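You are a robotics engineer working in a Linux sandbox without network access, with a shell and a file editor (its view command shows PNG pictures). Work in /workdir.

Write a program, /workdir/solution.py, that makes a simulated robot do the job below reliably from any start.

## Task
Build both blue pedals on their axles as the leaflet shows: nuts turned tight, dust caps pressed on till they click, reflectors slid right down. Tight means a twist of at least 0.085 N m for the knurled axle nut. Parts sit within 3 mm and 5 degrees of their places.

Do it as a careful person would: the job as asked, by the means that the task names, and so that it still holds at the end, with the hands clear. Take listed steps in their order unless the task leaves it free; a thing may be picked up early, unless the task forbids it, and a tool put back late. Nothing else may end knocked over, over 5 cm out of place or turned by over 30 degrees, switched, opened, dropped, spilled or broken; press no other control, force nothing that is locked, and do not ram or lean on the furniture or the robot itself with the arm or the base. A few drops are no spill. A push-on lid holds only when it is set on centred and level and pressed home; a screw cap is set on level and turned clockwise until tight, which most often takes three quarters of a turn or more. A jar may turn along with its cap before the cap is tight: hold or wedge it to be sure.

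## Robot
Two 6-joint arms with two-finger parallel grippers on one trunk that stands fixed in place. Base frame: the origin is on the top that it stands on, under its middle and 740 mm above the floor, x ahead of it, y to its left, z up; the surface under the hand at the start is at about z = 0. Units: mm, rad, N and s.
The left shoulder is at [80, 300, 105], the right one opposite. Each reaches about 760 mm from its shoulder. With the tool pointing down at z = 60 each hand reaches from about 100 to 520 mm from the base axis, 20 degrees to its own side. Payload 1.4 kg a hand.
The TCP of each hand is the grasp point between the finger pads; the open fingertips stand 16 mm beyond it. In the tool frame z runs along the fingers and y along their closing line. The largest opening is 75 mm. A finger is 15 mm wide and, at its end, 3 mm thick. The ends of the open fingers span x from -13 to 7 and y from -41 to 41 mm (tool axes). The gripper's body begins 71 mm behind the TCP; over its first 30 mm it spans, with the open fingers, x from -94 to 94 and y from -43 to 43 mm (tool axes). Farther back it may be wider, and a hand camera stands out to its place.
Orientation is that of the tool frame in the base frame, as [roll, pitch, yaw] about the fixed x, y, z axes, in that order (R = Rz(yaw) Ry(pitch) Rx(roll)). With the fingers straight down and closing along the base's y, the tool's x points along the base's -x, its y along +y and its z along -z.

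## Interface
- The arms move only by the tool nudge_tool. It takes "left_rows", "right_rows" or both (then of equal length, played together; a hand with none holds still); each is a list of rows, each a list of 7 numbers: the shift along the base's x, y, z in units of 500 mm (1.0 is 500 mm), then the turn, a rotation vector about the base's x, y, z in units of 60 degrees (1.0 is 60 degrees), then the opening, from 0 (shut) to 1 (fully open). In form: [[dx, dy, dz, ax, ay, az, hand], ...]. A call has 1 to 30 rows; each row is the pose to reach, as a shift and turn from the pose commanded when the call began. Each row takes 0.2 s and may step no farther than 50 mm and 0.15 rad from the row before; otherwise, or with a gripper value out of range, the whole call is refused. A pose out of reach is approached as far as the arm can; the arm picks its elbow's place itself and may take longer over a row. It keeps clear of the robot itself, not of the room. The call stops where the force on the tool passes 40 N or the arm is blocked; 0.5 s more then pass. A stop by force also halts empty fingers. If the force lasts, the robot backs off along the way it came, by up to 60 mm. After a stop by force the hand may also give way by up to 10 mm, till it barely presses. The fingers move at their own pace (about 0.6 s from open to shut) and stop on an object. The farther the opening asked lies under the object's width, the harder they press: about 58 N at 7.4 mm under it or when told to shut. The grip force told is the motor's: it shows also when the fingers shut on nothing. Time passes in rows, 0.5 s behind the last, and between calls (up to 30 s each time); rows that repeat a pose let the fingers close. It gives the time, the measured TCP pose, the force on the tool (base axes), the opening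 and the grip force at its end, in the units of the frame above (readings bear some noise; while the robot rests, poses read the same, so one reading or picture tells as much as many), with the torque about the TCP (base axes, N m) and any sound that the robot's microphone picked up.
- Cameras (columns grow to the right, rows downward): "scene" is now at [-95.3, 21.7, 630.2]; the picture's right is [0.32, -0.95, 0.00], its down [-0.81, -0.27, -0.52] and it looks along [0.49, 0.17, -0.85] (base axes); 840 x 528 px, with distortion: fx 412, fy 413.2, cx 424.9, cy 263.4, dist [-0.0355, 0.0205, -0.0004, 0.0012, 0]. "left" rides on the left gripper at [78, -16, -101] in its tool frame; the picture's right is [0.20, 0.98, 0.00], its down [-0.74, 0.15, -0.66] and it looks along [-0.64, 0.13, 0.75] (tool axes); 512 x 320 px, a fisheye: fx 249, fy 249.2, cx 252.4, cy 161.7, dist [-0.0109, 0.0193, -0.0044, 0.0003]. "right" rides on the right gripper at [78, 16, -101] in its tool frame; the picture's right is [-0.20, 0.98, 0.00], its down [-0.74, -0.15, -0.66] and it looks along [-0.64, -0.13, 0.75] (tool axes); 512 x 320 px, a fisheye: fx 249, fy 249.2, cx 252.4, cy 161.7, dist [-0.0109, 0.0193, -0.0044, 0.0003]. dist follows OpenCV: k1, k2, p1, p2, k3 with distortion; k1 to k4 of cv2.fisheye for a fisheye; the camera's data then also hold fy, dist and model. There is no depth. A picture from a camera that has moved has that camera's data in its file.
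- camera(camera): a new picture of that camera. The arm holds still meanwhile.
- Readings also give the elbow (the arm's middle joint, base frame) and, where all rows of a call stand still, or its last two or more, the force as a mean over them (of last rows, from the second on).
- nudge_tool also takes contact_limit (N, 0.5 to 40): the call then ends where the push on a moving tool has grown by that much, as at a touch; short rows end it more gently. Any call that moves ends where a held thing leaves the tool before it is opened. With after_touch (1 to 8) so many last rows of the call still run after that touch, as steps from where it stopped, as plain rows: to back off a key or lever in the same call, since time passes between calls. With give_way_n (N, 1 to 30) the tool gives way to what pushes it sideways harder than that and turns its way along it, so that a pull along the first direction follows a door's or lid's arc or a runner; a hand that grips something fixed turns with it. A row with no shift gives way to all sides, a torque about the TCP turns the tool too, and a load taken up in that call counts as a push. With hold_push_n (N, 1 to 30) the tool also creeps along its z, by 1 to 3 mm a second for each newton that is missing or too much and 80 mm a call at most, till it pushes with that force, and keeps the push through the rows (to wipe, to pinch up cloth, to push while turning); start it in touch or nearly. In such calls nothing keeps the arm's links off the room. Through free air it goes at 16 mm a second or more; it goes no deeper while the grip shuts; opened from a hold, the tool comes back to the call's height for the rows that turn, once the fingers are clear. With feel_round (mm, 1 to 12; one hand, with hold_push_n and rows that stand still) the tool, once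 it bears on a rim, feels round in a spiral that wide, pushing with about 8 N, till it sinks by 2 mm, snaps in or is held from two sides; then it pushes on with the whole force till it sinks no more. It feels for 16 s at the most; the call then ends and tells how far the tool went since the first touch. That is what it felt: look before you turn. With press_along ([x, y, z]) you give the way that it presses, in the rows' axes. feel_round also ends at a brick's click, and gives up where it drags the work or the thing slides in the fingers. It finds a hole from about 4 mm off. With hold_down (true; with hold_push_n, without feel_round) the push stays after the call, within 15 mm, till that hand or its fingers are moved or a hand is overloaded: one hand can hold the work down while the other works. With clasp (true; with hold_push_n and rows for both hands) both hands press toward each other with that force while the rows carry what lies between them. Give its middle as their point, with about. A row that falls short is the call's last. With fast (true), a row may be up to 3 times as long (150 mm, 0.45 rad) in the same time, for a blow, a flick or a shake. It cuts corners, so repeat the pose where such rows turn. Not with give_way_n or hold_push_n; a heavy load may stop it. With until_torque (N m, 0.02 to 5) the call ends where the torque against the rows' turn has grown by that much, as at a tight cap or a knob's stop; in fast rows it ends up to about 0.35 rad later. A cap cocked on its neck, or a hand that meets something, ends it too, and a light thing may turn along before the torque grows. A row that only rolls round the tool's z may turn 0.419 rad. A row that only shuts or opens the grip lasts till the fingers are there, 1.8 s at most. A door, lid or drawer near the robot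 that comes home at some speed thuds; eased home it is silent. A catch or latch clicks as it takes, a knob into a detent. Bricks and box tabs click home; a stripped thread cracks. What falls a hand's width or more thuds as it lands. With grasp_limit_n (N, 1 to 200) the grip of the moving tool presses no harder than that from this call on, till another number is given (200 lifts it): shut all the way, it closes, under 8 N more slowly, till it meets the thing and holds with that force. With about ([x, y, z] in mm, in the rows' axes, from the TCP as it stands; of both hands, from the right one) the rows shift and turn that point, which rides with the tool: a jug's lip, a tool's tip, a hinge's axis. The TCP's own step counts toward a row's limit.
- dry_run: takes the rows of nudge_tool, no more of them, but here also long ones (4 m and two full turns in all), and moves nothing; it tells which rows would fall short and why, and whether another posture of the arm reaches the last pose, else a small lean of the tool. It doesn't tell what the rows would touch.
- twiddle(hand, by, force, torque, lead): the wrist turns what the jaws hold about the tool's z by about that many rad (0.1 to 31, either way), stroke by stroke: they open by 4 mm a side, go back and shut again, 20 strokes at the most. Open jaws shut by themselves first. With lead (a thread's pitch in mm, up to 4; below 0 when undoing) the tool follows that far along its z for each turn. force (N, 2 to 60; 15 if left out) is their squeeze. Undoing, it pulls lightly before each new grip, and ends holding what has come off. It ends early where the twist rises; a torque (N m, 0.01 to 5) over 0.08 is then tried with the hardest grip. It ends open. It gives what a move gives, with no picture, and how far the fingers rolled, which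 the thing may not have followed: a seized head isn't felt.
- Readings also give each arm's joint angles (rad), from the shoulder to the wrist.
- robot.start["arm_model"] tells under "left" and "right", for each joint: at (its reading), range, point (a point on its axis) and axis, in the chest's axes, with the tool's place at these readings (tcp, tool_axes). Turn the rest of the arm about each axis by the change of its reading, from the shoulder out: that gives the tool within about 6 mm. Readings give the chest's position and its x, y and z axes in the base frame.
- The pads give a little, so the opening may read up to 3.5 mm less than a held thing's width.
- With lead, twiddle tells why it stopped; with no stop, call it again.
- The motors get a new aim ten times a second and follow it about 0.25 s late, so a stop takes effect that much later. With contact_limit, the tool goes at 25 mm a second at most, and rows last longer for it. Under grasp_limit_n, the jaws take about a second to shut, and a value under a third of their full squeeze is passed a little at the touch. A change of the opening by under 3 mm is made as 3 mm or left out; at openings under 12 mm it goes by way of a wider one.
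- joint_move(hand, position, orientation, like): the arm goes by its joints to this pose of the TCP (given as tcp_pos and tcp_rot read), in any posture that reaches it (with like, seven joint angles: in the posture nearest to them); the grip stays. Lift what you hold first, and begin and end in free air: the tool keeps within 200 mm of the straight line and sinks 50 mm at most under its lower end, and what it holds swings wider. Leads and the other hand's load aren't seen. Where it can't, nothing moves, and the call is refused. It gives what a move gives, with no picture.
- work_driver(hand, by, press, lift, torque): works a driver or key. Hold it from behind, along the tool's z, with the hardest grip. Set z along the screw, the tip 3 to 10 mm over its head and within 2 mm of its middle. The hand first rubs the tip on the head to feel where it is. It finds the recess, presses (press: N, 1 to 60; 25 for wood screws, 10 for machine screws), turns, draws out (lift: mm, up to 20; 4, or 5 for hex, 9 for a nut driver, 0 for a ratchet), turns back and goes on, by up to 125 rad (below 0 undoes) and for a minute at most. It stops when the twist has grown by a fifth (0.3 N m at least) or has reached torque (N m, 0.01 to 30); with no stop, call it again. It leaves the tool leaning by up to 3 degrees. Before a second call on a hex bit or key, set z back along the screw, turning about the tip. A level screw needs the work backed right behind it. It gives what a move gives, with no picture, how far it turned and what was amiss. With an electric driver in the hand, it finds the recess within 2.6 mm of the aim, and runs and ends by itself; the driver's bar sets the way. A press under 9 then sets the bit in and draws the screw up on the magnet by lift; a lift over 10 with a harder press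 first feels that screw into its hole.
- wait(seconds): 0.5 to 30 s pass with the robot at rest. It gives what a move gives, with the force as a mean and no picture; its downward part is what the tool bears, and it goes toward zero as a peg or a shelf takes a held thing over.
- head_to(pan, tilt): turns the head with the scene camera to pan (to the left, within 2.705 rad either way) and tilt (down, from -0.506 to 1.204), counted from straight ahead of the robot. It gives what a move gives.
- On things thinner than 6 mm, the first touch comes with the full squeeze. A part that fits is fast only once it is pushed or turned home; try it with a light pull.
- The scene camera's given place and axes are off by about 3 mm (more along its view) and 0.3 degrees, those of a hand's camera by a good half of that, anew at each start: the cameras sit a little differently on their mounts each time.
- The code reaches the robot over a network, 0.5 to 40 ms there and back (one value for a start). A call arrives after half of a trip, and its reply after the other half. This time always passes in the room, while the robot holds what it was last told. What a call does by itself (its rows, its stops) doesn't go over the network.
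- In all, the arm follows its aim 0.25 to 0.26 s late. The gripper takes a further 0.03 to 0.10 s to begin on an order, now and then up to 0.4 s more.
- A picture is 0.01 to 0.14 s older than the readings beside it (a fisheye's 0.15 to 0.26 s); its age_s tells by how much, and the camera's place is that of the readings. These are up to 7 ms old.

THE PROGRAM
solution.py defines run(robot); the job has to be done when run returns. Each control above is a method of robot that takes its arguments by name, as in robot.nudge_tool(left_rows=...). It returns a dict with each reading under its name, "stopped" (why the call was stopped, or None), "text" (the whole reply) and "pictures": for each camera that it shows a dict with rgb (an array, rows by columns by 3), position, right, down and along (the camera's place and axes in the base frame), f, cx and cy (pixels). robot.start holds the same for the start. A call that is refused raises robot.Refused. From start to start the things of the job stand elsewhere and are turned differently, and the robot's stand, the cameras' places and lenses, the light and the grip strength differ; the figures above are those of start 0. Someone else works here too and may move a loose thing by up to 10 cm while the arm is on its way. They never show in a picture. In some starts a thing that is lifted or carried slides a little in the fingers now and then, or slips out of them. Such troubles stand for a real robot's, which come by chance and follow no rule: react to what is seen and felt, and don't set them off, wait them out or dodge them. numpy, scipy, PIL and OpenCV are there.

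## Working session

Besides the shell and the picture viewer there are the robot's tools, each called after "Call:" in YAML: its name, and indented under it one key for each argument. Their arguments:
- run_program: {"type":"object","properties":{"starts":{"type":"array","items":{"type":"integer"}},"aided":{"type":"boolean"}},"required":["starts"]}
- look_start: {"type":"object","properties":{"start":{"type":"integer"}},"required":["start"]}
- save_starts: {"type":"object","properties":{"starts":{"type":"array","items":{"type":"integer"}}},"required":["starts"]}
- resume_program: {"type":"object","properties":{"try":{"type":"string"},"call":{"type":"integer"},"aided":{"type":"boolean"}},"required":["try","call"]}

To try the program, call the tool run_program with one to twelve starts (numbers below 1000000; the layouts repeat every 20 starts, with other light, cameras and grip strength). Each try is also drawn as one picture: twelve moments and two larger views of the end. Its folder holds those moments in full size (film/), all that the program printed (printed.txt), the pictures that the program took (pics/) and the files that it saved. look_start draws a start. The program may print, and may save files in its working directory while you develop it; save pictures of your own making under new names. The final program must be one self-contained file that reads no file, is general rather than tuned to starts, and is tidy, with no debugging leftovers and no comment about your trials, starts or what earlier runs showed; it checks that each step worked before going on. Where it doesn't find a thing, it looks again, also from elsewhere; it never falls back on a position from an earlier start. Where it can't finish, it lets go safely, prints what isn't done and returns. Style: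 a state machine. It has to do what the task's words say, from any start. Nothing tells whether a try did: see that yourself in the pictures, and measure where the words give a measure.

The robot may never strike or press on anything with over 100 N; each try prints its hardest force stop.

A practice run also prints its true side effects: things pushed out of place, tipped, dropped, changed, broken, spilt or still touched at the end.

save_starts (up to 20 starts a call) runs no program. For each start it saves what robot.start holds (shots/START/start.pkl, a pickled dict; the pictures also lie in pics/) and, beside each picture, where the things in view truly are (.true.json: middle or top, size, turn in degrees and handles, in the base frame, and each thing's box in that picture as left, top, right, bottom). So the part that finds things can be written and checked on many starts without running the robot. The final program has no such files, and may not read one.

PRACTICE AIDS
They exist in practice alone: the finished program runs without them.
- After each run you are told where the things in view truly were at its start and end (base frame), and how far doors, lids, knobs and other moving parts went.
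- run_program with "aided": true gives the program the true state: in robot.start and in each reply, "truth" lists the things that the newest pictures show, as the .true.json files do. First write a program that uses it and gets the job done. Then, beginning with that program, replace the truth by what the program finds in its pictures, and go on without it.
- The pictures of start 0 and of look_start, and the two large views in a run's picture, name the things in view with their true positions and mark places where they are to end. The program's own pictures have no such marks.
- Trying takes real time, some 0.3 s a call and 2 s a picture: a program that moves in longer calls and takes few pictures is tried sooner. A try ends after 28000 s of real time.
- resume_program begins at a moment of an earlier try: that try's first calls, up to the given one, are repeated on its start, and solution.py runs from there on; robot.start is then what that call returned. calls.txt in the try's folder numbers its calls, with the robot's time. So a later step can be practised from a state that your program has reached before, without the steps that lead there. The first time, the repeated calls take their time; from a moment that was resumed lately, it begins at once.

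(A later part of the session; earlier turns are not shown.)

```bash
cd /workdir; cat src/e_find.py src/f_room.py src/g_hand.py
```

```text
# ---------------------------------------------------------------- finding things on the table

CELL = 2.0
TABLE_GRID = np.mgrid[70:650:CELL, -440:440:CELL].transpose(1, 2, 0)

# kind: channel, its change from the table's value, and the height, length and width of the patch that it makes
PATCHES = {"jig": ("wood", 30, 19, 260, 64), "rack": ("wood", 25, 10, 370, 36), "body": ("blue", 90, 40, 70, 36),
           "cap": ("wood", -50, 12, 26, 26), "nut": ("steel", 25, 8, 16, 16), "red": ("red", 12, 7, 20, 20),
           "green": ("green", 12, 6, 18, 18), "reflector": ("orange", 50, 25, 16, 16)}


def relief(world, things):
    """How high these things stand in each cell."""
    heights = np.zeros(TABLE_GRID.shape[:2], np.float32)
    for thing in things:
        pose = world.pose(thing)
        for solid in thing.shape.solids:
            corners, patch = carry(pose, solid.corners), np.zeros_like(heights)
            cells = np.int32((corners[:, :2] - TABLE_GRID[0, 0])[:, ::-1] / CELL * 16)
            cv2.fillConvexPoly(patch, cv2.convexHull(cells), corners[:, 2].max(), shift=4)
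            heights = np.maximum(heights, patch)
    return heights


def top_view(world, picture, heights):
    """Evenly lit colours at these heights, the cells that no known thing hides, and how unlike the table they are."""
    shape = TABLE_GRID.shape[:2]
    rays = carry(inverse(world.pose(picture)), np.dstack([TABLE_GRID, np.broadcast_to(heights, shape)]).reshape(-1, 3))
    pixels, depth = picture.pixels(rays), world.depth(picture, unit(rays), world.x)
    free = (picture.shows(pixels) & (depth > np.linalg.norm(rays, axis=1) + 5)).reshape(shape)
    colours = sampled(picture.rgb, pixels.reshape(TABLE_GRID.shape))
    smooth = cv2.GaussianBlur(colours, (0, 0), 1.0)
    unlike = np.abs(smooth @ Picture.CHANNELS["steel"]) * Picture.TABLE.sum() / (smooth.sum(2) + 10)
    bare = np.float32(free & np.isinf(depth).reshape(shape) & (unlike < 14))[..., None]
    around = cv2.blur(np.dstack([colours * bare, bare]), (61, 61)) + 0.01 * np.r_[Picture.TABLE, 1]
    return np.float32(colours * Picture.TABLE * around[..., 3:] / around[..., :3]), free, unlike


def clutter_heights(world, picture):
    """A careful guess of how high unknown things stand: leaflets rise steeply, the rest lies low."""
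    colours, free, unlike = top_view(world, picture, 0.0)
    free = cv2.erode(np.uint8(free), np.ones((7, 7)))
    strange = cv2.morphologyEx(free * (unlike > 24), cv2.MORPH_OPEN, np.ones((4, 4)))
    paper = strange * (colours.min(2) > 115) * (TABLE_GRID[..., 0] > 400)
    paper, leaflets = cv2.morphologyEx(paper, cv2.MORPH_OPEN, np.ones((6, 6))), np.zeros_like(strange)
    for outline in cv2.findContours(paper, cv2.RETR_EXTERNAL, cv2.CHAIN_APPROX_SIMPLE)[0]:
        if cv2.contourArea(outline) > 400:
            cv2.fillConvexPoly(leaflets, cv2.convexHull(outline), 1)
    return 25.0 * (strange | leaflets) + 3.5 * CELL * cv2.distanceTransform(leaflets, cv2.DIST_L2, 3)


def seeds(world, picture, kind, count):
    """Poses at which a view from above has the patch that a kind of thing would make."""
    channel, change, height, length, width = PATCHES[kind]
    floors = relief(world, world.known(*BOARDS)) * (length < 30)
    colours, free, unlike = top_view(world, picture, floors + height)
    view = np.float32(np.clip((colours - Picture.TABLE) @ Picture.CHANNELS[channel] / change, -0.3, 1) * free)
    crowd = np.maximum(view, cv2.morphologyEx(np.uint8(free & (unlike > 24)), cv2.MORPH_OPEN, np.ones((14, 14))))
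    reach = int(length / 2 / CELL) + 8
    cells = np.mgrid[-reach:reach + 1, -reach:reach + 1].transpose(1, 2, 0) * CELL
    yaws = [0.0] if length == width else np.arange(0, np.pi, 24 / length)
    scores = []
    for yaw in yaws:
        beyond = np.abs(cells @ turn(UP * yaw)[:2, :2]) - [length / 2, width / 2]
        beyond = np.linalg.norm(cells, axis=2) - length / 2 if length == width else beyond.max(2)
        inner, outer = beyond < 0, (beyond > 3) & (beyond < 12)
        scores.append(cv2.filter2D(view, -1, inner / inner.sum()) - cv2.filter2D(crowd, -1, outer / outer.sum()))
    open_table = cv2.dilate(np.float32(world.clutter), np.ones((length // 8,) * 2)) < 50
    best, turned = np.max(scores, axis=0) * open_table * (floors < 25), np.argmax(scores, axis=0)
    for place in (place for other, place in world.refuted if other == kind):
        best[np.linalg.norm(TABLE_GRID - place, axis=2) < 10] = 0
    for _ in range(count):
        cell = np.unravel_index(best.argmax(), best.shape)
        if best[cell] < 0.15:
            return
        yield upright(*TABLE_GRID[cell], floors[cell], yaws[turned[cell]])
        best[np.linalg.norm(TABLE_GRID - TABLE_GRID[cell], axis=2) < width] = 0


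def on_table(shift, yaw):
    """Spread of a thing that stands on the table."""
    return [shift, shift, 0.02, 1e-4, 1e-4, yaw]


def find(world, picture, thing):
    """Take a thing into the world where it matches a picture best; tells whether it is there."""
    kind, best = thing.kind, (0.5, None)
    spread = {"jig": on_table(4, 0.04), "rack": [14, 5, 0.02, 1e-4, 1e-4, 0.04], "body": on_table(8, 0.25),
              "reflector": on_table(8, 0.4)}.get(kind, on_table(4, 1e-4))
    turns = np.arange(4) * np.pi / 4 if kind in ("body", "reflector") else [0.0]
    for seed in list(seeds(world, picture, kind, 16 if len(turns) == 1 else 4)):
        for yaw in turns:
            world.put(thing, seed @ upright(0, 0, 0, yaw), spread)
            x, _, match, evidence = world.fit(picture, [thing])
            score = match[0] * evidence[0] / (evidence[0] + 1)
            if score > best[0]:
                best = score, world.pose(thing, x)
        if best[0] > 0.65:
            break
    world.drop(thing)
    if best[1] is not None:
        world.observe(picture, [world.put(thing, best[1], spread)], 0.0)
    return best[1] is not None


# ---------------------------------------------------------------- room to move

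def lattice(*spans):
    return np.stack(np.meshgrid(*(np.linspace(*span) for span in spans)), axis=-1).reshape(-1, 3)


def gripper_points(side, width):
    """Points on the fingers, the gripper, its camera and the wrist, in the tool's axes."""
    points = []
    for sign, finger in FINGERS.items():
        blade = np.vstack([solid.edges[::2, :3] for solid in finger.solids[:3]] + [finger.solids[0].corners])
        root = lattice((-87, 10, 13), (-4 * sign, 26 * sign, 5), (-46, -46, 1))
        points.append(np.vstack([blade, root]) + (0, sign * width / 2, 0))
    camera = -16 if side == "left" else 16
    points += [lattice((-87, 12, 12), (-44, 44, 11), (-62, -62, 1)),
               lattice((-97, 12, 13), (-44, 44, 11), (-71, -71, 1)),
               lattice((10, 66, 8), (camera - 10, camera + 10, 3), (-104, -104, 1)),
               lattice((66, 98, 5), (camera - 12, camera + 12, 4), (-96, -120, 4)),
               lattice((-97, -12, 4), (-40, 40, 4), (-90, -140, 3)),
               lattice((-115, -10, 4), (-32, 32, 3), (-150, -260, 4))]
    return np.vstack(points)


class Room:
    """Heights of everything that stands on the table, grown by several margins."""

    MARGINS = (1, 3, 6, 10, 16, 26)

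    def __init__(self, world, without=()):
        standing = [thing for thing in world.things if thing not in without and thing.carrier not in SIDES]
        heights = np.float32(np.maximum(world.clutter, relief(world, standing)))
        discs = [cv2.getStructuringElement(cv2.MORPH_ELLIPSE, (int(margin / CELL) * 2 + 1,) * 2)
                 for margin in self.MARGINS]
        self.heights = np.array([cv2.dilate(heights, disc) + margin for disc, margin in zip(discs, self.MARGINS)])

    def gaps(self, points):
        """For each margin, how far the points stay above what is under them."""
        cells = np.clip(np.rint((points[:, :2] - TABLE_GRID[0, 0]) / CELL).astype(int), 0,
                        np.array(TABLE_GRID.shape[:2]) - 1)
        return (points[:, 2] - self.heights[:, cells[:, 0], cells[:, 1]]).min(1)

    def clearance(self, points):
        """The widest margin that these points keep."""
        kept = (self.gaps(points) > 0).sum()
        from_head_pole = np.linalg.norm(points[:, :2], axis=1).min() - 40
        return min(self.MARGINS[kept - 1] if kept else 0, from_head_pole)


# ---------------------------------------------------------------- moving a hand

class Trouble(Exception):
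    """A step did not go as planned."""


class Hand:
    """Moves one arm to true poses, making up for the friction and play of its soft joints."""

    DOWNWARD = np.array([1, 1, 1, -1, 1, 1])

    def __init__(self, robot, world, side):
        self.robot, self.world, self.side, self.arm = robot, world, side, world.arms[side]
        self.extra_lead = np.array([-Arm.BACKLASH, Arm.BACKLASH])
        self.in_step = False
        self.held = None
        self.sounds, self.bumps = [], []

    @property
    def pose(self):
        return self.world.pose(self.side)

    @property
    def q(self):
        return self.world.angles(self.side)

    @property
    def own(self):
        """Pose of the held thing in the tool's axes."""
        return inverse(self.pose) @ self.world.pose(self.held)

    @property
    def pads(self):
        """The middle of the pads in the held thing's axes: y along their closing line, z along the thing."""
        tool = inverse(self.own)
        return upright(*carry(tool, (2, 0, 12)), np.arctan2(-tool[0, 1], tool[1, 1]))

    @property
    def grips(self):
        """Whether the fingers are as far apart as the held thing is wide."""
        return self.held is not None and -3.8 < self.arm.width - GRIPS[self.held.kind][1] < 2

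    @property
    def heard_click(self):
        return any("snap" in sound or "click" in sound for sound in self.sounds)

    def joints(self, pose, seed=None):
        q = self.world.joints_for(self.side, pose, self.q if seed is None else seed)
        if self.arm.room(q) < 0.005:
            raise Trouble("a pose is out of reach")
        return q

    def outlook(self, outward, reach, height, lean, roll=0):
        """Joint angles for a place about the arm's foot; degrees count away from the other arm."""
        heading, roll = np.radians([outward, roll]) * (1 if self.side == "left" else -1)
        place = carry(upright(*self.arm.foot[:2], 0, heading), (reach, 0, height))
        return self.arm.joints_for(frame(place, tool_axes(heading, np.radians(lean), roll)))

    def points(self, width=None):
        """Points of the gripper and of what it holds, in the tool's axes."""
        points = gripper_points(self.side, self.arm.width if width is None else width)
        if self.held:
            edges = np.vstack([solid.edges[::3, :3] for solid in self.held.shape.solids])
            points = np.vstack([points, carry(self.own, edges)])
        return points

    # ---- commands

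    def leading(self, q, ways=0.0):
        """The command that draws each joint to q from one side, or lets it rest there."""
        low, high = self.extra_lead
        command = q - Arm.SAG + (high + low) / 2 + ways * (self.arm.friction(q) + (high - low) / 2)
        return np.clip(command, self.arm.limits[:, 0] + 0.003, self.arm.limits[:, 1] - 0.003)

    def learn(self, goal, ways):
        """Lead further next time where a sliding joint fell short."""
        if np.abs(goal - self.q).max() > 0.06 or np.abs(goal - self.q)[:3].max() > 0.035:
            self.in_step = False
            raise Trouble("something holds the arm back")
        short = np.clip(goal - self.q, -0.008, 0.008) * np.abs(ways)
        self.extra_lead[np.int32(ways > 0), range(6)] += short / 5
        self.extra_lead = np.clip(self.extra_lead, -0.018, 0.018)

    def send(self, commands, opening=None, **options):
        """Play joint commands as rows."""
        arm, steps, last = self.arm, [], self.arm.command
        arm.opening = arm.opening if opening is None else opening
        for command in commands:
            step = difference(arm.pose(command), arm.pose(last))
            count = int(max(np.linalg.norm(step[:3]) / 32, np.linalg.norm(step[3:]) / 0.11,
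                            np.abs(command - last).max() / 0.13)) + 1
            steps += list(np.linspace(last, command, count + 1)[1:])
            last = command
        for first in range(0, len(steps), 30):
            part = steps[first:first + 30]
            rows = arm.rows(part, [arm.opening] * len(part))
            reply = self.robot.nudge_tool(**{self.side + "_rows": rows}, **options)
            self.world.read(self.side, reply, part)
            self.sounds.append(str(reply.get("heard")))
            if reply["stopped"] or "out of reach" in reply["text"]:
                arm.command, self.in_step = self.leading(arm.q), False
                raise Trouble(reply["stopped"] or "the arm fell short")
            arm.command = part[-1]
        return reply

    def get_in_step(self, q):
        """Give the arm an absolute command, so that the rows count from a known one."""
        told = self.arm.pose(q)
        reply = self.robot.joint_move(hand=self.side, position=told[:3, 3].tolist(),
                                      orientation=Rotation.from_matrix(told[:3, :3]).as_euler("xyz").tolist(),
                                      like=np.insert(q, 2, 0.0).tolist())
        self.world.read(self.side, reply)
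        self.arm.command, self.in_step = q, True

    def meets_robot(self, q):
        """Whether the robot would stop short of these joint angles, to keep clear of its own body."""
        above = self.lifted(q, 80) - np.eye(6)[2] * 0.2
        rows = self.arm.rows([above, self.leading(q, 1.5 * self.DOWNWARD)], [45, 45])
        return "body" in self.robot.dry_run(**{self.side + "_rows": rows})["text"]

    def follow(self, path, opening=None, rest=3):
        """Draw the joints along a path; tells the reply and the way that each joint went last."""
        place, ways, commands = self.q, np.zeros(6), []
        for index, q in enumerate(path):
            ahead = path[min(index + 2, len(path) - 1)] - place
            wanted = np.sign(np.where(np.abs(q - place) > 0.002, q - place, ahead * (np.abs(ahead) > 0.002)))
            ways = np.where(wanted != 0, wanted, ways)
            if not commands:
                commands.append(self.leading(place, 0.85 * ways))
            place = np.where(ways != 0, q, place)
            commands.append(self.leading(place, ways))
        return self.send(commands + commands[-1:] * rest, opening), ways

    # ---- moves

    def through(self, poses):
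        """Move the tool through poses that lie close together."""
        path = [self.q]
        for pose in poses:
            path.append(self.joints(pose, path[-1]))
        return self.follow(path[1:])[0]

    def glide(self, goal, pace=4.0):
        """Move the tool straight to a pose."""
        first = self.pose
        step = difference(goal, first)
        count = int(max(np.linalg.norm(step[:3]), 150 * np.linalg.norm(step[3:])) / pace) + 1
        return self.through([between(first, goal, share) for share in np.linspace(0, 1, count + 1)[1:]])

    def lifted(self, q, rise):
        """Joint angles with the tool higher up: straight above if the arm can, else by its shoulder."""
        tool = self.world.tool_at(self.side, q)
        higher = self.world.joints_for(self.side, shifted(tool, UP * rise), q)
        if self.arm.room(higher) > min(0.05, self.arm.room(q) - 0.01):
            return higher
        return q - np.eye(6)[1] * rise / max(np.linalg.norm((tool[:3, 3] - self.arm.foot)[:2]), 200)

    def rise(self, least=0.0):
        """Draw the tool and what it holds up out of whatever is round them."""
        gap = Room(self.world).gaps(carry(self.pose, self.points()))[2]
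        rises = np.linspace(0, max(least, 8 - gap), int(max(least, 8 - gap) / 6) + 2)[1:]
        if rises[-1] > 0:
            self.follow([self.lifted(self.q, rise) for rise in rises])

    def comes_loose(self):
        """Pull lightly; tells whether the held thing follows."""
        self.relax()
        before = self.pose[2, 3]
        self.follow([self.lifted(self.q, rise) for rise in (5, 10, 15, 20)])
        if self.pose[2, 3] > before + 7:
            return True
        self.relax()
        return False

    def travel(self, goal, opening=None):
        """Go to joint angles over everything between, and over where a pedal body might have been put."""
        room, start = Room(self.world), self.q
        points = np.vstack([self.points(), self.points(opening)])

        def placed(q):
            return carry(self.world.tool_at(self.side, q), points)

        shares = np.linspace(0, 1, int(np.abs(goal - start).max() / 0.03) + 2)
        ends = [min(room.clearance(placed(q)), 16) for q in (start, goal)]
        needed = np.interp(shares, (0, 0.15, 0.85, 1), (ends[0], 16, 16, ends[1]))
        for height in range(90, 280, 15):
            first, last = (self.lifted(q, max(0, height - placed(q)[:, 2].min())) for q in (start, goal))
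            if all(room.clearance(placed(first + (last - first) * share)) >= least
                   for share, least in zip(shares, needed)):
                break
        else:
            raise Trouble("no free way")
        corners = [start, first, last, goal]
        legs = [(one, other) for one, other in zip(corners, corners[1:]) if np.abs(other - one).max() > 1e-3]
        path = [q for one, other in legs for q in np.linspace(one, other, int(np.abs(other - one).max() / 0.07) + 2)[1:]]
        ways = self.follow(path or [goal], opening)[1]
        if legs:
            self.learn(goal, ways * (np.abs(goal - legs[-1][0]) > 0.03))

    def park(self):
        parked = self.outlook(20, 270, 215, 18)
        if np.abs(parked - self.q).max() > 0.08:
            self.travel(parked)

    def settle(self, goal, within, point=(0, 0, 10), tries=8):
        """Come down to a pose, each joint from its side, till a point of the tool is where it should be."""
        q, ways = self.joints(goal), self.DOWNWARD
        for attempt in range(tries):
            back, end = q - 0.012 * ways, self.leading(q, ways)
            self.send([self.leading(back, -ways)] * 2 + list(np.linspace(self.leading(back, ways), end, 4)) + [end] * 3)
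            self.learn(q, ways)
            miss = carry(self.pose, point) - carry(goal, point)
            if np.linalg.norm(miss * (1, 1, 0.4)) < within * (1 + attempt / tries):
                break

    def press(self, goal, force):
        """Push the held thing straight down where it stands, by bending each joint as that force would."""
        q = self.joints(goal)
        levers = self.arm.jacobian(q, carry(self.arm.pose(q), self.own[:3, 3]))[2] / 1000
        command = self.leading(q, self.DOWNWARD * [0, 1, 1, 1, 0, 0]) - force * levers / Arm.STIFFNESS
        return self.send(list(np.linspace(self.arm.command, command, 4)[1:]) + [command] * 3)

    def relax(self):
        """Stop pushing."""
        self.send(list(np.linspace(self.arm.command, self.leading(self.q), 6)[1:]) + [self.leading(self.q)])
        self.send([self.leading(self.q)] * 2)

    def shut(self, force):
        self.send([self.leading(self.q)] * 7, 0, grasp_limit_n=force)

    def open(self, width):
        self.send([self.leading(self.q)] * 4, width)

    def take(self, thing):
        """From now on a thing rides between the pads, square to them."""
        picture = self.look(thing)
        own = inverse(self.pose) @ self.world.pose(thing)
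        axes = turn(np.cross(own[:3, 2], unit(own[:3, 2] * (1, 0, 1)))) @ own[:3, :3]
        if thing.kind == "reflector":
            axes = turn(np.cross(axes[:, 0], (0, np.sign(axes[1, 0]), 0))) @ axes
        pinched = UP * (GRIPS[thing.kind][0] + 3)
        base = frame(carry(own, pinched) * (1, 0, 1) - axes @ pinched, axes)
        self.held = self.world.put(thing, base, [0, 0, 0, 0, 0, 0.02], self.side)
        self.world.loosen(thing, [0.6, 0.15, 0.3, 0.003, 0.01 if thing.kind == "body" else 0.004, 0.003], self.pads)
        self.world.observe(picture, [thing])

    # ---- looking

    def look(self, without=None):
        """Take a picture, and take in what it shows of the known things."""
        picture = self.world.picture(self.side, self.robot.camera(camera=self.side)["pictures"][self.side])
        things = [thing for thing in self.world.things if thing is not without]
        self.world.observe(picture, things + self.world.fingers[self.side])
        return picture

    def watch(self):
        """Look, and see whether the held thing has slid."""
        if not self.grips:
            raise Trouble("the " + self.held.kind + " has slipped out")
        picture = self.look(self.held)
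        for shift, pitch in ((1.5, 0.06), (4.0, 0.2)) if self.held.kind in OBLONG else ((1.5, 0.01),):
            if self.world.seek(picture, self.held, [shift, 0.1, shift + 2.5, 0.003, pitch, 0.02], self.pads, 0.13, False):
                break
```

```bash
cd /workdir; cat src/h_plan.py; cat dev/t_find.py dev/lib.py dev/rec.py dev/dry.py dev/sim.py dev/build.sh
```

```text
# ---------------------------------------------------------------- choosing a hand and a grip

FINGER_ROOM = 14.0
LEANS = np.radians([12, 18, 24, 30, 36])
HEADINGS = np.radians(np.arange(-180, 180, 15))

Transfer = namedtuple("Transfer", "cost thing seat hand lean first last")


def level(pose):
    return upright(*pose[:3, 3], yaw_of(pose))


class Seat:
    """A place for one part, with the heights of its foot where it enters, is let go and comes to rest."""

    def __init__(self, world, kind, carrier, base, heights):
        self.world, self.kind, self.carrier, self.base = world, kind, carrier, base
        self.entry, self.low, self.home = heights
        self.part, self.fastened = None, kind not in ("nut", "cap")

    def pose(self, height):
        pose = level(self.world.pose(self.carrier) @ self.base)
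        pose[2, 3] = height
        return pose

    def place_of(self, thing):
        """Where the foot of a thing is: across the seat, and its height."""
        return carry(inverse(self.pose(0)), self.world.pose(thing)[:3, 3])

    def vacant(self):
        return all(np.linalg.norm(self.place_of(thing)[:2]) > 8 or thing.carrier in SIDES
                   for thing in self.world.known(self.kind))

    def holds(self, thing):
        """Whether a thing rests in the seat; a nut may still be at the start of its thread."""
        pose = inverse(self.pose(0)) @ self.world.pose(thing)
        top = {"nut": self.low + 1.3, "green": self.home + 2.8}.get(self.kind, self.home + 2)
        square = self.kind not in OBLONG or abs(wrapped(yaw_of(pose), np.pi)) < 0.12
        return np.linalg.norm(pose[:2, 3]) < 2.5 and pose[2, 3] < top and pose[2, 2] > 0.995 and square


def rack_seats(world, kind):
    return [Seat(world, kind, rack, upright(x, 0), (24, z, z))
            for rack in world.known("rack") for x, z in RACK_PLACES.get(kind, [])]


def spots(world, thing, yaw):
    """Where a thing can be set down: a reflector in the rack, the rest on the table where both arms reach."""
    if thing.kind == "reflector":
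        return [seat for seat in rack_seats(world, thing.kind) if seat.vacant()]
    room, size = Room(world, [thing]), np.abs(thing.shape.corners[:, :2]).max()
    places = [(x, y) for x, y in lattice((130, 340, 8), (-150, 150, 11), (0, 0, 1))[:, :2]
              if room.gaps(circle(x, y, 0, size + 5)[:, :3])[4] > -17 and room.gaps(np.array([[x, y, 0]]))[5] > -27]
    places.sort(key=lambda place: np.hypot(place[0] - 220, place[1]))
    return [Seat(world, thing.kind, None, upright(x, y, 0, yaw), (0, 0, 0)) for x, y in places[:12]]


def footing(world, thing):
    """The level pose of a thing, raised as far as it takes to keep the fingertips off what it stands on."""
    return shifted(level(world.pose(thing)), UP * max(0.0, 2 - GRIPS[thing.kind][0]) * (thing.carrier is None))


def grip_pose(kind, heading, lean):
    """The tool, leaning toward heading, on a thing that stands at the origin."""
    axes = tool_axes(heading, lean)
    tip = carry(upright(0, 0, 0, heading), (4.8 * lean - 5, 0, GRIPS[kind][0]))
    return frame(tip - axes @ (7, 0, 16), axes)


def stance_cost(hand, room, poses, width):
    """How awkward it is for a hand to take these poses, one after the other."""
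    points, q, cost = gripper_points(hand.side, width), None, 0.0
    for pose in poses:
        q = hand.world.joints_for(hand.side, pose, q)
        spare, placed = hand.arm.room(q), carry(pose, points)
        clearance = room.clearance(placed) if spare > 0.06 else 0
        from_robot = min(np.linalg.norm(placed[:, :2] - post, axis=1).min() for post in (hand.arm.foot[:2], (0, 0)))
        if clearance <= 0 or from_robot < 50 or from_robot < 110 and hand.meets_robot(q):
            return np.inf
        bumps = sum(np.exp(-np.square(difference(pose, bump) / ([30] * 3 + [0.3] * 3)).sum()) for bump in hand.bumps)
        cost = max(cost, 0.06 / spare + 1.5 / clearance + 0.5 * q[5] ** 2 + 0.3 * max(0, 0.9 - q[2]) ** 2
                   + max(0, 1 - from_robot / 110) + 3 * bumps)
    return cost


def outward(hand, pose):
    """Heading from the arm's foot to a pose, counted from that pose's own axes."""
    return np.arctan2(*(pose[:3, 3] - hand.arm.foot)[1::-1]) - yaw_of(pose)


def stances(hand, room, kind, pose, rises, lean):
    """Cost of each heading, counted from the thing's own axes, for gripping it at a pose and above."""
    costs = np.full(len(HEADINGS), np.inf)
    for index, heading in enumerate(HEADINGS):
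        across_faces = abs(wrapped(heading - np.pi / 2, np.pi)) < 1e-6
        if abs(wrapped(heading - outward(hand, pose))) < 1.75 and (kind != "reflector" or across_faces):
            tool = level(pose) @ grip_pose(kind, heading, lean)
            costs[index] = stance_cost(hand, room, [shifted(tool, UP * rise) for rise in rises],
                                       GRIPS[kind][1] + FINGER_ROOM)
    return costs


def transfers(hands, things, seats):
    """The easiest transfer of each thing to each seat."""
    world, kind = hands[0].world, things[0].kind
    rooms, empty = {thing: Room(world, [thing]) for thing in things}, Room(world, things)
    hover = SHAPES[kind].height - GRIPS[kind][0] + 25
    turned = (np.abs(wrapped(HEADINGS[:, None] - HEADINGS, np.pi)) > 1e-6) & (kind in OBLONG)
    best = {pair: Transfer(np.inf, *pair, None, 0, 0, 0) for pair in product(things, seats)}
    for hand, lean in product(hands, LEANS):
        ends = {seat: stances(hand, empty, kind, seat.pose(seat.entry), (15, max(seat.low - seat.entry, -60)), lean)
                for seat in seats}
        for thing in things:
            starts = stances(hand, rooms[thing], kind, footing(world, thing), (0, hover), lean)
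            for seat in seats:
                costs = np.where(turned, np.inf, starts[:, None] + ends[seat]) + 2 * lean
                first, last = np.unravel_index(costs.argmin(), costs.shape)
                if costs.min() < best[thing, seat].cost:
                    best[thing, seat] = Transfer(costs.min(), thing, seat, hand, lean, HEADINGS[first], HEADINGS[last])
    return best


def next_transfer(hands, things, seats):
    """The easiest transfer in the easiest way of sharing the things out among the seats."""
    best = transfers(hands, things, seats)
    costs = np.array([[min(best[thing, seat].cost, 100) for seat in seats] for thing in things])
    return min((best[things[row], seats[column]] for row, column in zip(*linear_sum_assignment(costs))),
               key=lambda transfer: transfer.cost)


def stopover(hands, thing, seat):
    """A transfer to a spot from which a thing may be easier to bring to its seat."""
    for spot in spots(seat.world, thing, yaw_of(seat.pose(0))):
        transfer = transfers(hands, [thing], [spot])[thing, spot]
        if np.isfinite(transfer.cost):
            return transfer
    raise Trouble("no hand can take the " + thing.kind)


def best_view(hands, seat):
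    """A hand, and a pose for it from which its camera sees into a seat."""
    room, views = Room(seat.world), []
    pose = seat.pose(seat.entry + SHAPES[seat.kind].height - GRIPS[seat.kind][0] + 15)
    for hand, lean in product(hands, LEANS):
        costs = stances(hand, room, seat.kind, pose, (0,), lean)
        views.append((costs.min(), hand, pose @ grip_pose(seat.kind, HEADINGS[costs.argmin()], lean)))
    cost, hand, tool = min(views, key=lambda view: view[0])
    return (hand, tool) if np.isfinite(cost) else None


def best_turning(hands, seat):
    """Hand, lean and headings for the longest easy clockwise stroke on the nut of a seat."""
    room, pose, best = Room(seat.world, [seat.part]), seat.pose(seat.home), (0.0,)
    for hand, lean in product(hands, LEANS):
        sides = []
        for step in np.radians([5, -5]):
            heading = outward(hand, pose)
            for _ in range(12):
                tool = pose @ grip_pose("nut", heading + step, lean)
                if stance_cost(hand, room, [tool, shifted(tool, UP * 22)], GRIPS["nut"][1] + FINGER_ROOM) > 2.6:
                    break
                heading += step
            sides.append(heading)
        merit = sides[0] - sides[1] - 1.5 * lean + 1
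        if sides[0] - sides[1] > 0.5 and merit > best[0]:
            best = merit, hand, lean, *sides
    if not best[0]:
        raise Trouble("no hand can turn the nut")
    return best[1:]
exec(open('/workdir/dev/lib.py').read())
for s in eval(sys.argv[1]):
    L=pickle.load(open(f'/workdir/data/s{s}/log.pkl','rb')); w=World(L[0]['rep']); T=truth(s)
    e=L[9]; pic=w.picture('scene',e['rep']['pictures']['scene']); out=[]; t0=time.time(); w.clutter=clutter_heights(w,pic)
    for kind in('body','body','jig','rack','cap','cap','nut','nut','cap','nut','red','green','reflector','body'):
        t=Thing(kind)
        if not find(w,pic,t): out.append(kind+' -'); continue
        if kind=='rack':
            for k,pl in RACK_PLACES.items():
                for x,z in pl: w.put(Thing(k),upright(x,0,z),[.4,.4,.02,1e-3,1e-3,.02],t)
        p=w.pose(t); m=w.fit(pic,[t])[2][0]
        tr=[np.array(u[1:3]) for u in T if u[0]==kind]
        if kind=='rack': tr=[np.mean([u[1:3] for u in T if u[0]=='green'],0)]
        if tr:
            d=min(np.linalg.norm(p[:2,3]-u) for u in tr); out.append('%s %.0f%s m%.2f'%(kind,d,' WRONG %s'%p[:3,3].round() if d>15 else '',m))
        else: out.append('%s m%.2f'%(kind,m))
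    print(s,'%.1fs'%(time.time()-t0),' | '.join(out),flush=True)
import pickle,sys,time,glob,json,os
for f in sorted(glob.glob('/workdir/src/[a-z]_*.py')): exec(compile(open(f).read(),f,'exec'))
sys.path.insert(0,'/workdir/dev'); from sheet import sheet
np.set_printoptions(precision=2, suppress=True, linewidth=200)
rad=np.radians; deg=np.degrees
def overlay(w,pic,things,scale=2,crop=None,x=None):
    x=w.x if x is None else x
    im=(255*np.clip(pic.rgb[:,:,::-1]/255,0,1)**.8).astype(np.uint8); o=np.zeros(2)
    if crop is not None:
        x0,y0,x1,y1=[int(v) for v in crop]; im=cv2.copyMakeBorder(im,200,200,200,200,0)[y0+200:y1+200,x0+200:x1+200]; o=np.array([x0,y0])
    im=cv2.resize(im,None,fx=scale,fy=scale,interpolation=cv2.INTER_CUBIC)
    E=w.edges(pic,things,x)
    if E.count:
        px,inw,_,_=w.linearised(pic,things,E,x,{}); off,pl=w.offsets(pic,E,px,inw,2.5)
        for p,d,s in zip(px,off,pl):
            c=(0,255,0) if abs(d)<.7 and s>.4 else (0,255,255) if s>.4 else (0,0,255)
            cv2.circle(im,tuple((((p-o+.5)*scale-.5)*16).astype(int).tolist()),14,c,-1,cv2.LINE_AA,4)
    return im
NAMES={'large red bearing':'red','small green bearing':'green','pedal body':'body','pedal reflector':'reflector','knurled axle nut':'nut','pedal dust cap':'cap'}
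def truth(s):
    T={}
    for f in glob.glob(f'/workdir/shots/{s%20}/pics/000_*.true.json'):
        for t in json.load(open(f))['things']:
            if 'centre' in t: T[(NAMES.get(t['name'],t['name']),)+tuple(t['centre'])]=t.get('yaw',0)
    return [k+(v,) for k,v in T.items()]
def snaps(pattern):
    for f in sorted(glob.glob(f'/workdir/snaps/{pattern}.pkl')):
        start,out=pickle.load(open(f,'rb'))
        for s in out: s['run']=os.path.basename(f)[:-4]; s['start']=start; s['kind']=s['things'][s['t']][0]; yield s
def restore(s):
    w=World(s['start']); T=[Thing(k,SHAPES[k],b) for k,b,c in s['things']]; ob=lambda k: T[k[1]] if isinstance(k,tuple) and k[0]=='T' else k
    for t,(k,b,c) in zip(T,s['things']): t.carrier=ob(c)
    w.things=T; w.x=s['x'].copy(); w.covariance=s['cov'].copy(); w.blocks={ob(k):v for k,v in s['blocks'].items()}; w.table_colours=dict(s['colours']); w.clutter=np.float32(s['clutter'])
    for side,(q,p,wd) in s['arms'].items(): a=w.arms[side]; a.q,a.play,a.width=q,p,wd
    return w,w.picture(s['name'],s['data']),T[s['t']]


import pickle, time
np.set_printoptions(precision=1, suppress=True, linewidth=200)
rad = np.radians; deg = np.degrees
PREFIX = None
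_print = print
def print(*a, **k):
    if not Recorder.quiet: _print(*a, **k)
class Recorder:
    quiet = False; me = None
    def __init__(s, robot):
        s.r = robot; s.Refused = getattr(robot, 'Refused', ValueError); Recorder.me = s
        s.prefix = pickle.load(open('/workdir/runs/%s/log.pkl' % PREFIX[0], 'rb'))[:PREFIX[1] + 1] if PREFIX and type(robot).__name__ != 'Replay' else []
        s.start = s.prefix[0][2] if s.prefix else robot.start; s.log = [('start', {}, s.start)]; Recorder.quiet = bool(s.prefix); s.notes = []
    def __getattr__(s, name):
        def f(**k):
            if len(s.log) < len(s.prefix):
                assert s.prefix[len(s.log)][0] == name, ('prefix diverges', len(s.log)); rep = s.prefix[len(s.log)][2]
            else: rep = getattr(s.r, name)(**k)
            s.log.append((name, k, rep)); Recorder.quiet = len(s.log) < len(s.prefix)
            if rep.get('heard') or rep.get('stopped'): note('   !!', rep.get('heard'), rep.get('stopped'))
            return rep
        return f
def note(*a):
    r = Recorder.me; line = '#%d ' % (len(r.log) - 1) + ' '.join(str(v) for v in a); r.notes.append(line)
    if type(r.r).__name__ in ('Replay', 'Dry'): print(line)
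NAMES = {'large red bearing': 'red', 'small green bearing': 'green', 'pedal body': 'body', 'pedal reflector': 'reflector', 'knurled axle nut': 'nut', 'pedal dust cap': 'cap'}
def true_of(w, t):
    T = [u for u in Recorder.me.log[-1][2].get('truth', []) if NAMES.get(u['name']) == t.kind]
    if not T or t not in w.things: return ''
    p = w.pose(t); c = carry(p, (0, 0, {'red': 4, 'green': 3.5, 'body': 39, 'nut': 5.5, 'cap': 10.5, 'reflector': 32}[t.kind]))
    u = min(T, key=lambda u: np.linalg.norm(u['centre'] - c))
    return 'true-est %s z %s tilt %s est %.1f' % (u['centre'] - c, u.get('foot_top_z'), u.get('tilt'), deg(np.arccos(min(1, p[2, 2]))))
def _wrap_state(name):
    f = getattr(Job, name)
    def g(s):
        m = s.move
        note('==', name, '' if m is None or name not in ('approach', 'tighten') else '%s %s cost %.1f lean %.0f %.0f %.0f from %s' % (m.thing.kind, m.hand.side, m.cost, deg(m.lean), deg(m.first), deg(m.last), s.world.pose(m.thing)[:3, 3]))
        try: return f(s)
        except Exception as e: note('   XX', repr(e)); raise
    g.__name__ = name; setattr(Job, name, g)
for _n in 'unfold survey search calibrate approach grasp bring align insert press_home release check tamp set_down tighten recover finish'.split(): _wrap_state(_n)
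_seek = World.seek; _fit = World.fit; FITS = []
def fit(w, *a):
    r = _fit(w, *a); FITS.extend(r[2][:1]); return r
World.fit = fit
_take = Hand.take
def take(h, t):
    b = h.world.pose(t); _take(h, t); note('   take', t.kind, '%.2f' % FITS[-1], 'at', h.world.pose(t)[:3, 3], 'moved', difference(h.world.pose(t), b)[:3], 'w', h.arm.width, h.arm.grip, true_of(h.world, t))
Hand.take = take
_learn = Hand.learn
def learn(h, goal, ways):
    if np.abs(goal - h.q).max() > 0.02: note('   short', (goal - h.q) * 1000, ways)
    _learn(h, goal, ways)
Hand.learn = learn
def seek(w, pic, t, *a, **k):
    b = w.pose(t); FITS.clear(); m = _seek(w, pic, t, *a, **k); d = difference(w.pose(t), b)
    note('   seek', t.kind, 'seen' if m else 'UNSEEN', '/'.join('%.2f' % v for v in FITS), 'at', w.pose(t)[:3, 3], 'moved', d[:3], deg(d[3:]), true_of(w, t))
    if type(Recorder.me.r).__name__ == 'Replay': Recorder.me.r.seen(w, pic, t.kind)
    return m
World.seek = seek
_glide = Hand.glide
def glide(h, goal, *a):
    r = _glide(h, goal, *a); note('   glide to z %.1f miss' % goal[2, 3], -difference(goal, h.pose)[:3], 'F', r[h.side + '_force'], 'w', h.arm.width); return r
Hand.glide = glide
_press = Hand.press
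def press(h, goal, force):
    r = _press(h, goal, force); note('   press', force, h.world.pose(h.held)[:3, 3], 'F', r[h.side + '_force']); return r
Hand.press = press
_open = Hand.open
def hopen(h, width):
    r = Recorder.me.log[-1][2]; note('   open', r.get(h.side + '_ft_torque'), 'grip', h.arm.grip, h.arm.width); return _open(h, width)
Hand.open = hopen
_run = run
def run(robot):
    r = Recorder(robot); t0 = time.time(); c0 = time.process_time()
    try: main(r) if 'main' in globals() else _run(r)
    finally:
        if type(robot).__name__ not in ('Replay', 'Dry'):
            pickle.dump(r.log, open('log.pkl', 'wb')); open('notes.txt', 'w').write('\n'.join(r.notes) + '\n'); print('real %.0f s, cpu %.0f s' % (time.time() - t0, time.process_time() - c0))
World.seek = lambda *a, **k: 0.9
World.observe = lambda w, p, T, least=.45, f=World.observe: f(w, p, T, least) if p.name == 'scene' else {}
Hand.grips = property(lambda s: s.held is not None)
def _p(h, goal, force): h.sounds.append('snap')
Hand.press = _p
_th = Hand.through
def th(h, poses):
    r = dict(_th(h, poses)); r[h.side + '_ft_torque'] = [0, 0, 0.3 if h.arm.opening == 0 else 0]; r[h.side + '_ft_torque'][2] *= any(t.kind == 'nut' and 100 < h.world.pose(t)[2, 3] < 121 and np.linalg.norm(h.world.pose(t)[:2, 3] - h.pose[:2, 3]) < 30 for t in h.world.things); return r
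Hand.through = th
"""A dry robot without contacts or pictures, to catch slips of the pen."""
import sys,pickle,os,numpy as np
g={}; exec(compile(open('/workdir/solution.py').read(),'solution.py','exec'),g); G=type('G',(),g)
S=int(sys.argv[1]) if len(sys.argv)>1 else 0
L=pickle.load(open(f'/workdir/data/s{S}/log.pkl','rb')); R=g['Rotation']
class Dry:
    Refused=ValueError
    def __init__(s):
        s.start=L[0]['rep']; s.A={h:g['Arm'](s.start,h) for h in('left','right')}; s.w={h:75. for h in s.A}
        if g.get('PREFIX'):
            P=pickle.load(open('/workdir/runs/%s/log.pkl'%g['PREFIX'][0],'rb'))
            last=[p[2] for p in P[:g['PREFIX'][1]+1] if 'left_tcp_pos' in p[2]][-1]
            for a in s.A.values(): a.read(last); a.command=a.q.copy()
    def rep(s):
        r=dict(s.start); r['stopped']=None; r['text']=''
        for h,a in s.A.items():
            T=a.pose(a.q); r[h+'_tcp_pos']=T[:3,3]; r[h+'_tcp_rot']=R.from_matrix(T[:3,:3]).as_euler('xyz'); r[h+'_joint angles']=np.insert(a.q,2,0); r[h+'_width']=s.w[h]
        return r
    def go(s,a,T):
        a.command=a.joints_for(T,a.command); assert a.room(a.command)>=0,('limit',a.command); a.q=np.clip(a.q,a.command+a.SAG-a.friction(a.q),a.command+a.SAG+a.friction(a.q))
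    def joint_move(s,hand,position,orientation,like=None):
        s.go(s.A[hand],g['frame'](position,R.from_euler('xyz',orientation).as_matrix())); return s.rep()
    def nudge_tool(s,**k):
        for h,a in s.A.items():
            if h+'_rows' in k:
                M=np.array([[0]*7]+k[h+'_rows']); d=np.diff(M,axis=0); assert len(M)<=31 and np.linalg.norm(d[:,:3],axis=1).max()*500<50 and np.linalg.norm(d[:,3:6],axis=1).max()*1.047<.15
                T=a.pose(a.command)
                for m in M[1:]: s.go(a,g['frame'](T[:3,3]+m[:3]*500,g['turn'](m[3:6]*np.pi/3)@T[:3,:3])); s.w[h]=max(m[6]*75,float(os.environ.get('W',20)))
        return s.rep()
    def dry_run(s,**k): Dry.count+=1; return dict(text='')
    count=0
    def camera(s,camera):
        if camera=='scene': return L[9]['rep']
        p=dict(s.start['pictures'][camera]); p['rgb']=p['rgb']*0+100; return dict(pictures={camera:p})
    def __getattr__(s,n): return lambda *a,**k:s.rep()
os.chdir('/tmp'); g['run'](Dry()); print('dry run ok, dry_run calls',Dry.count)
#!/bin/bash
cd /workdir; cat src/[a-z]_*.py dev/rec.py "$@" > solution.py; python3 -c "import ast;ast.parse(open('solution.py').read())"
```

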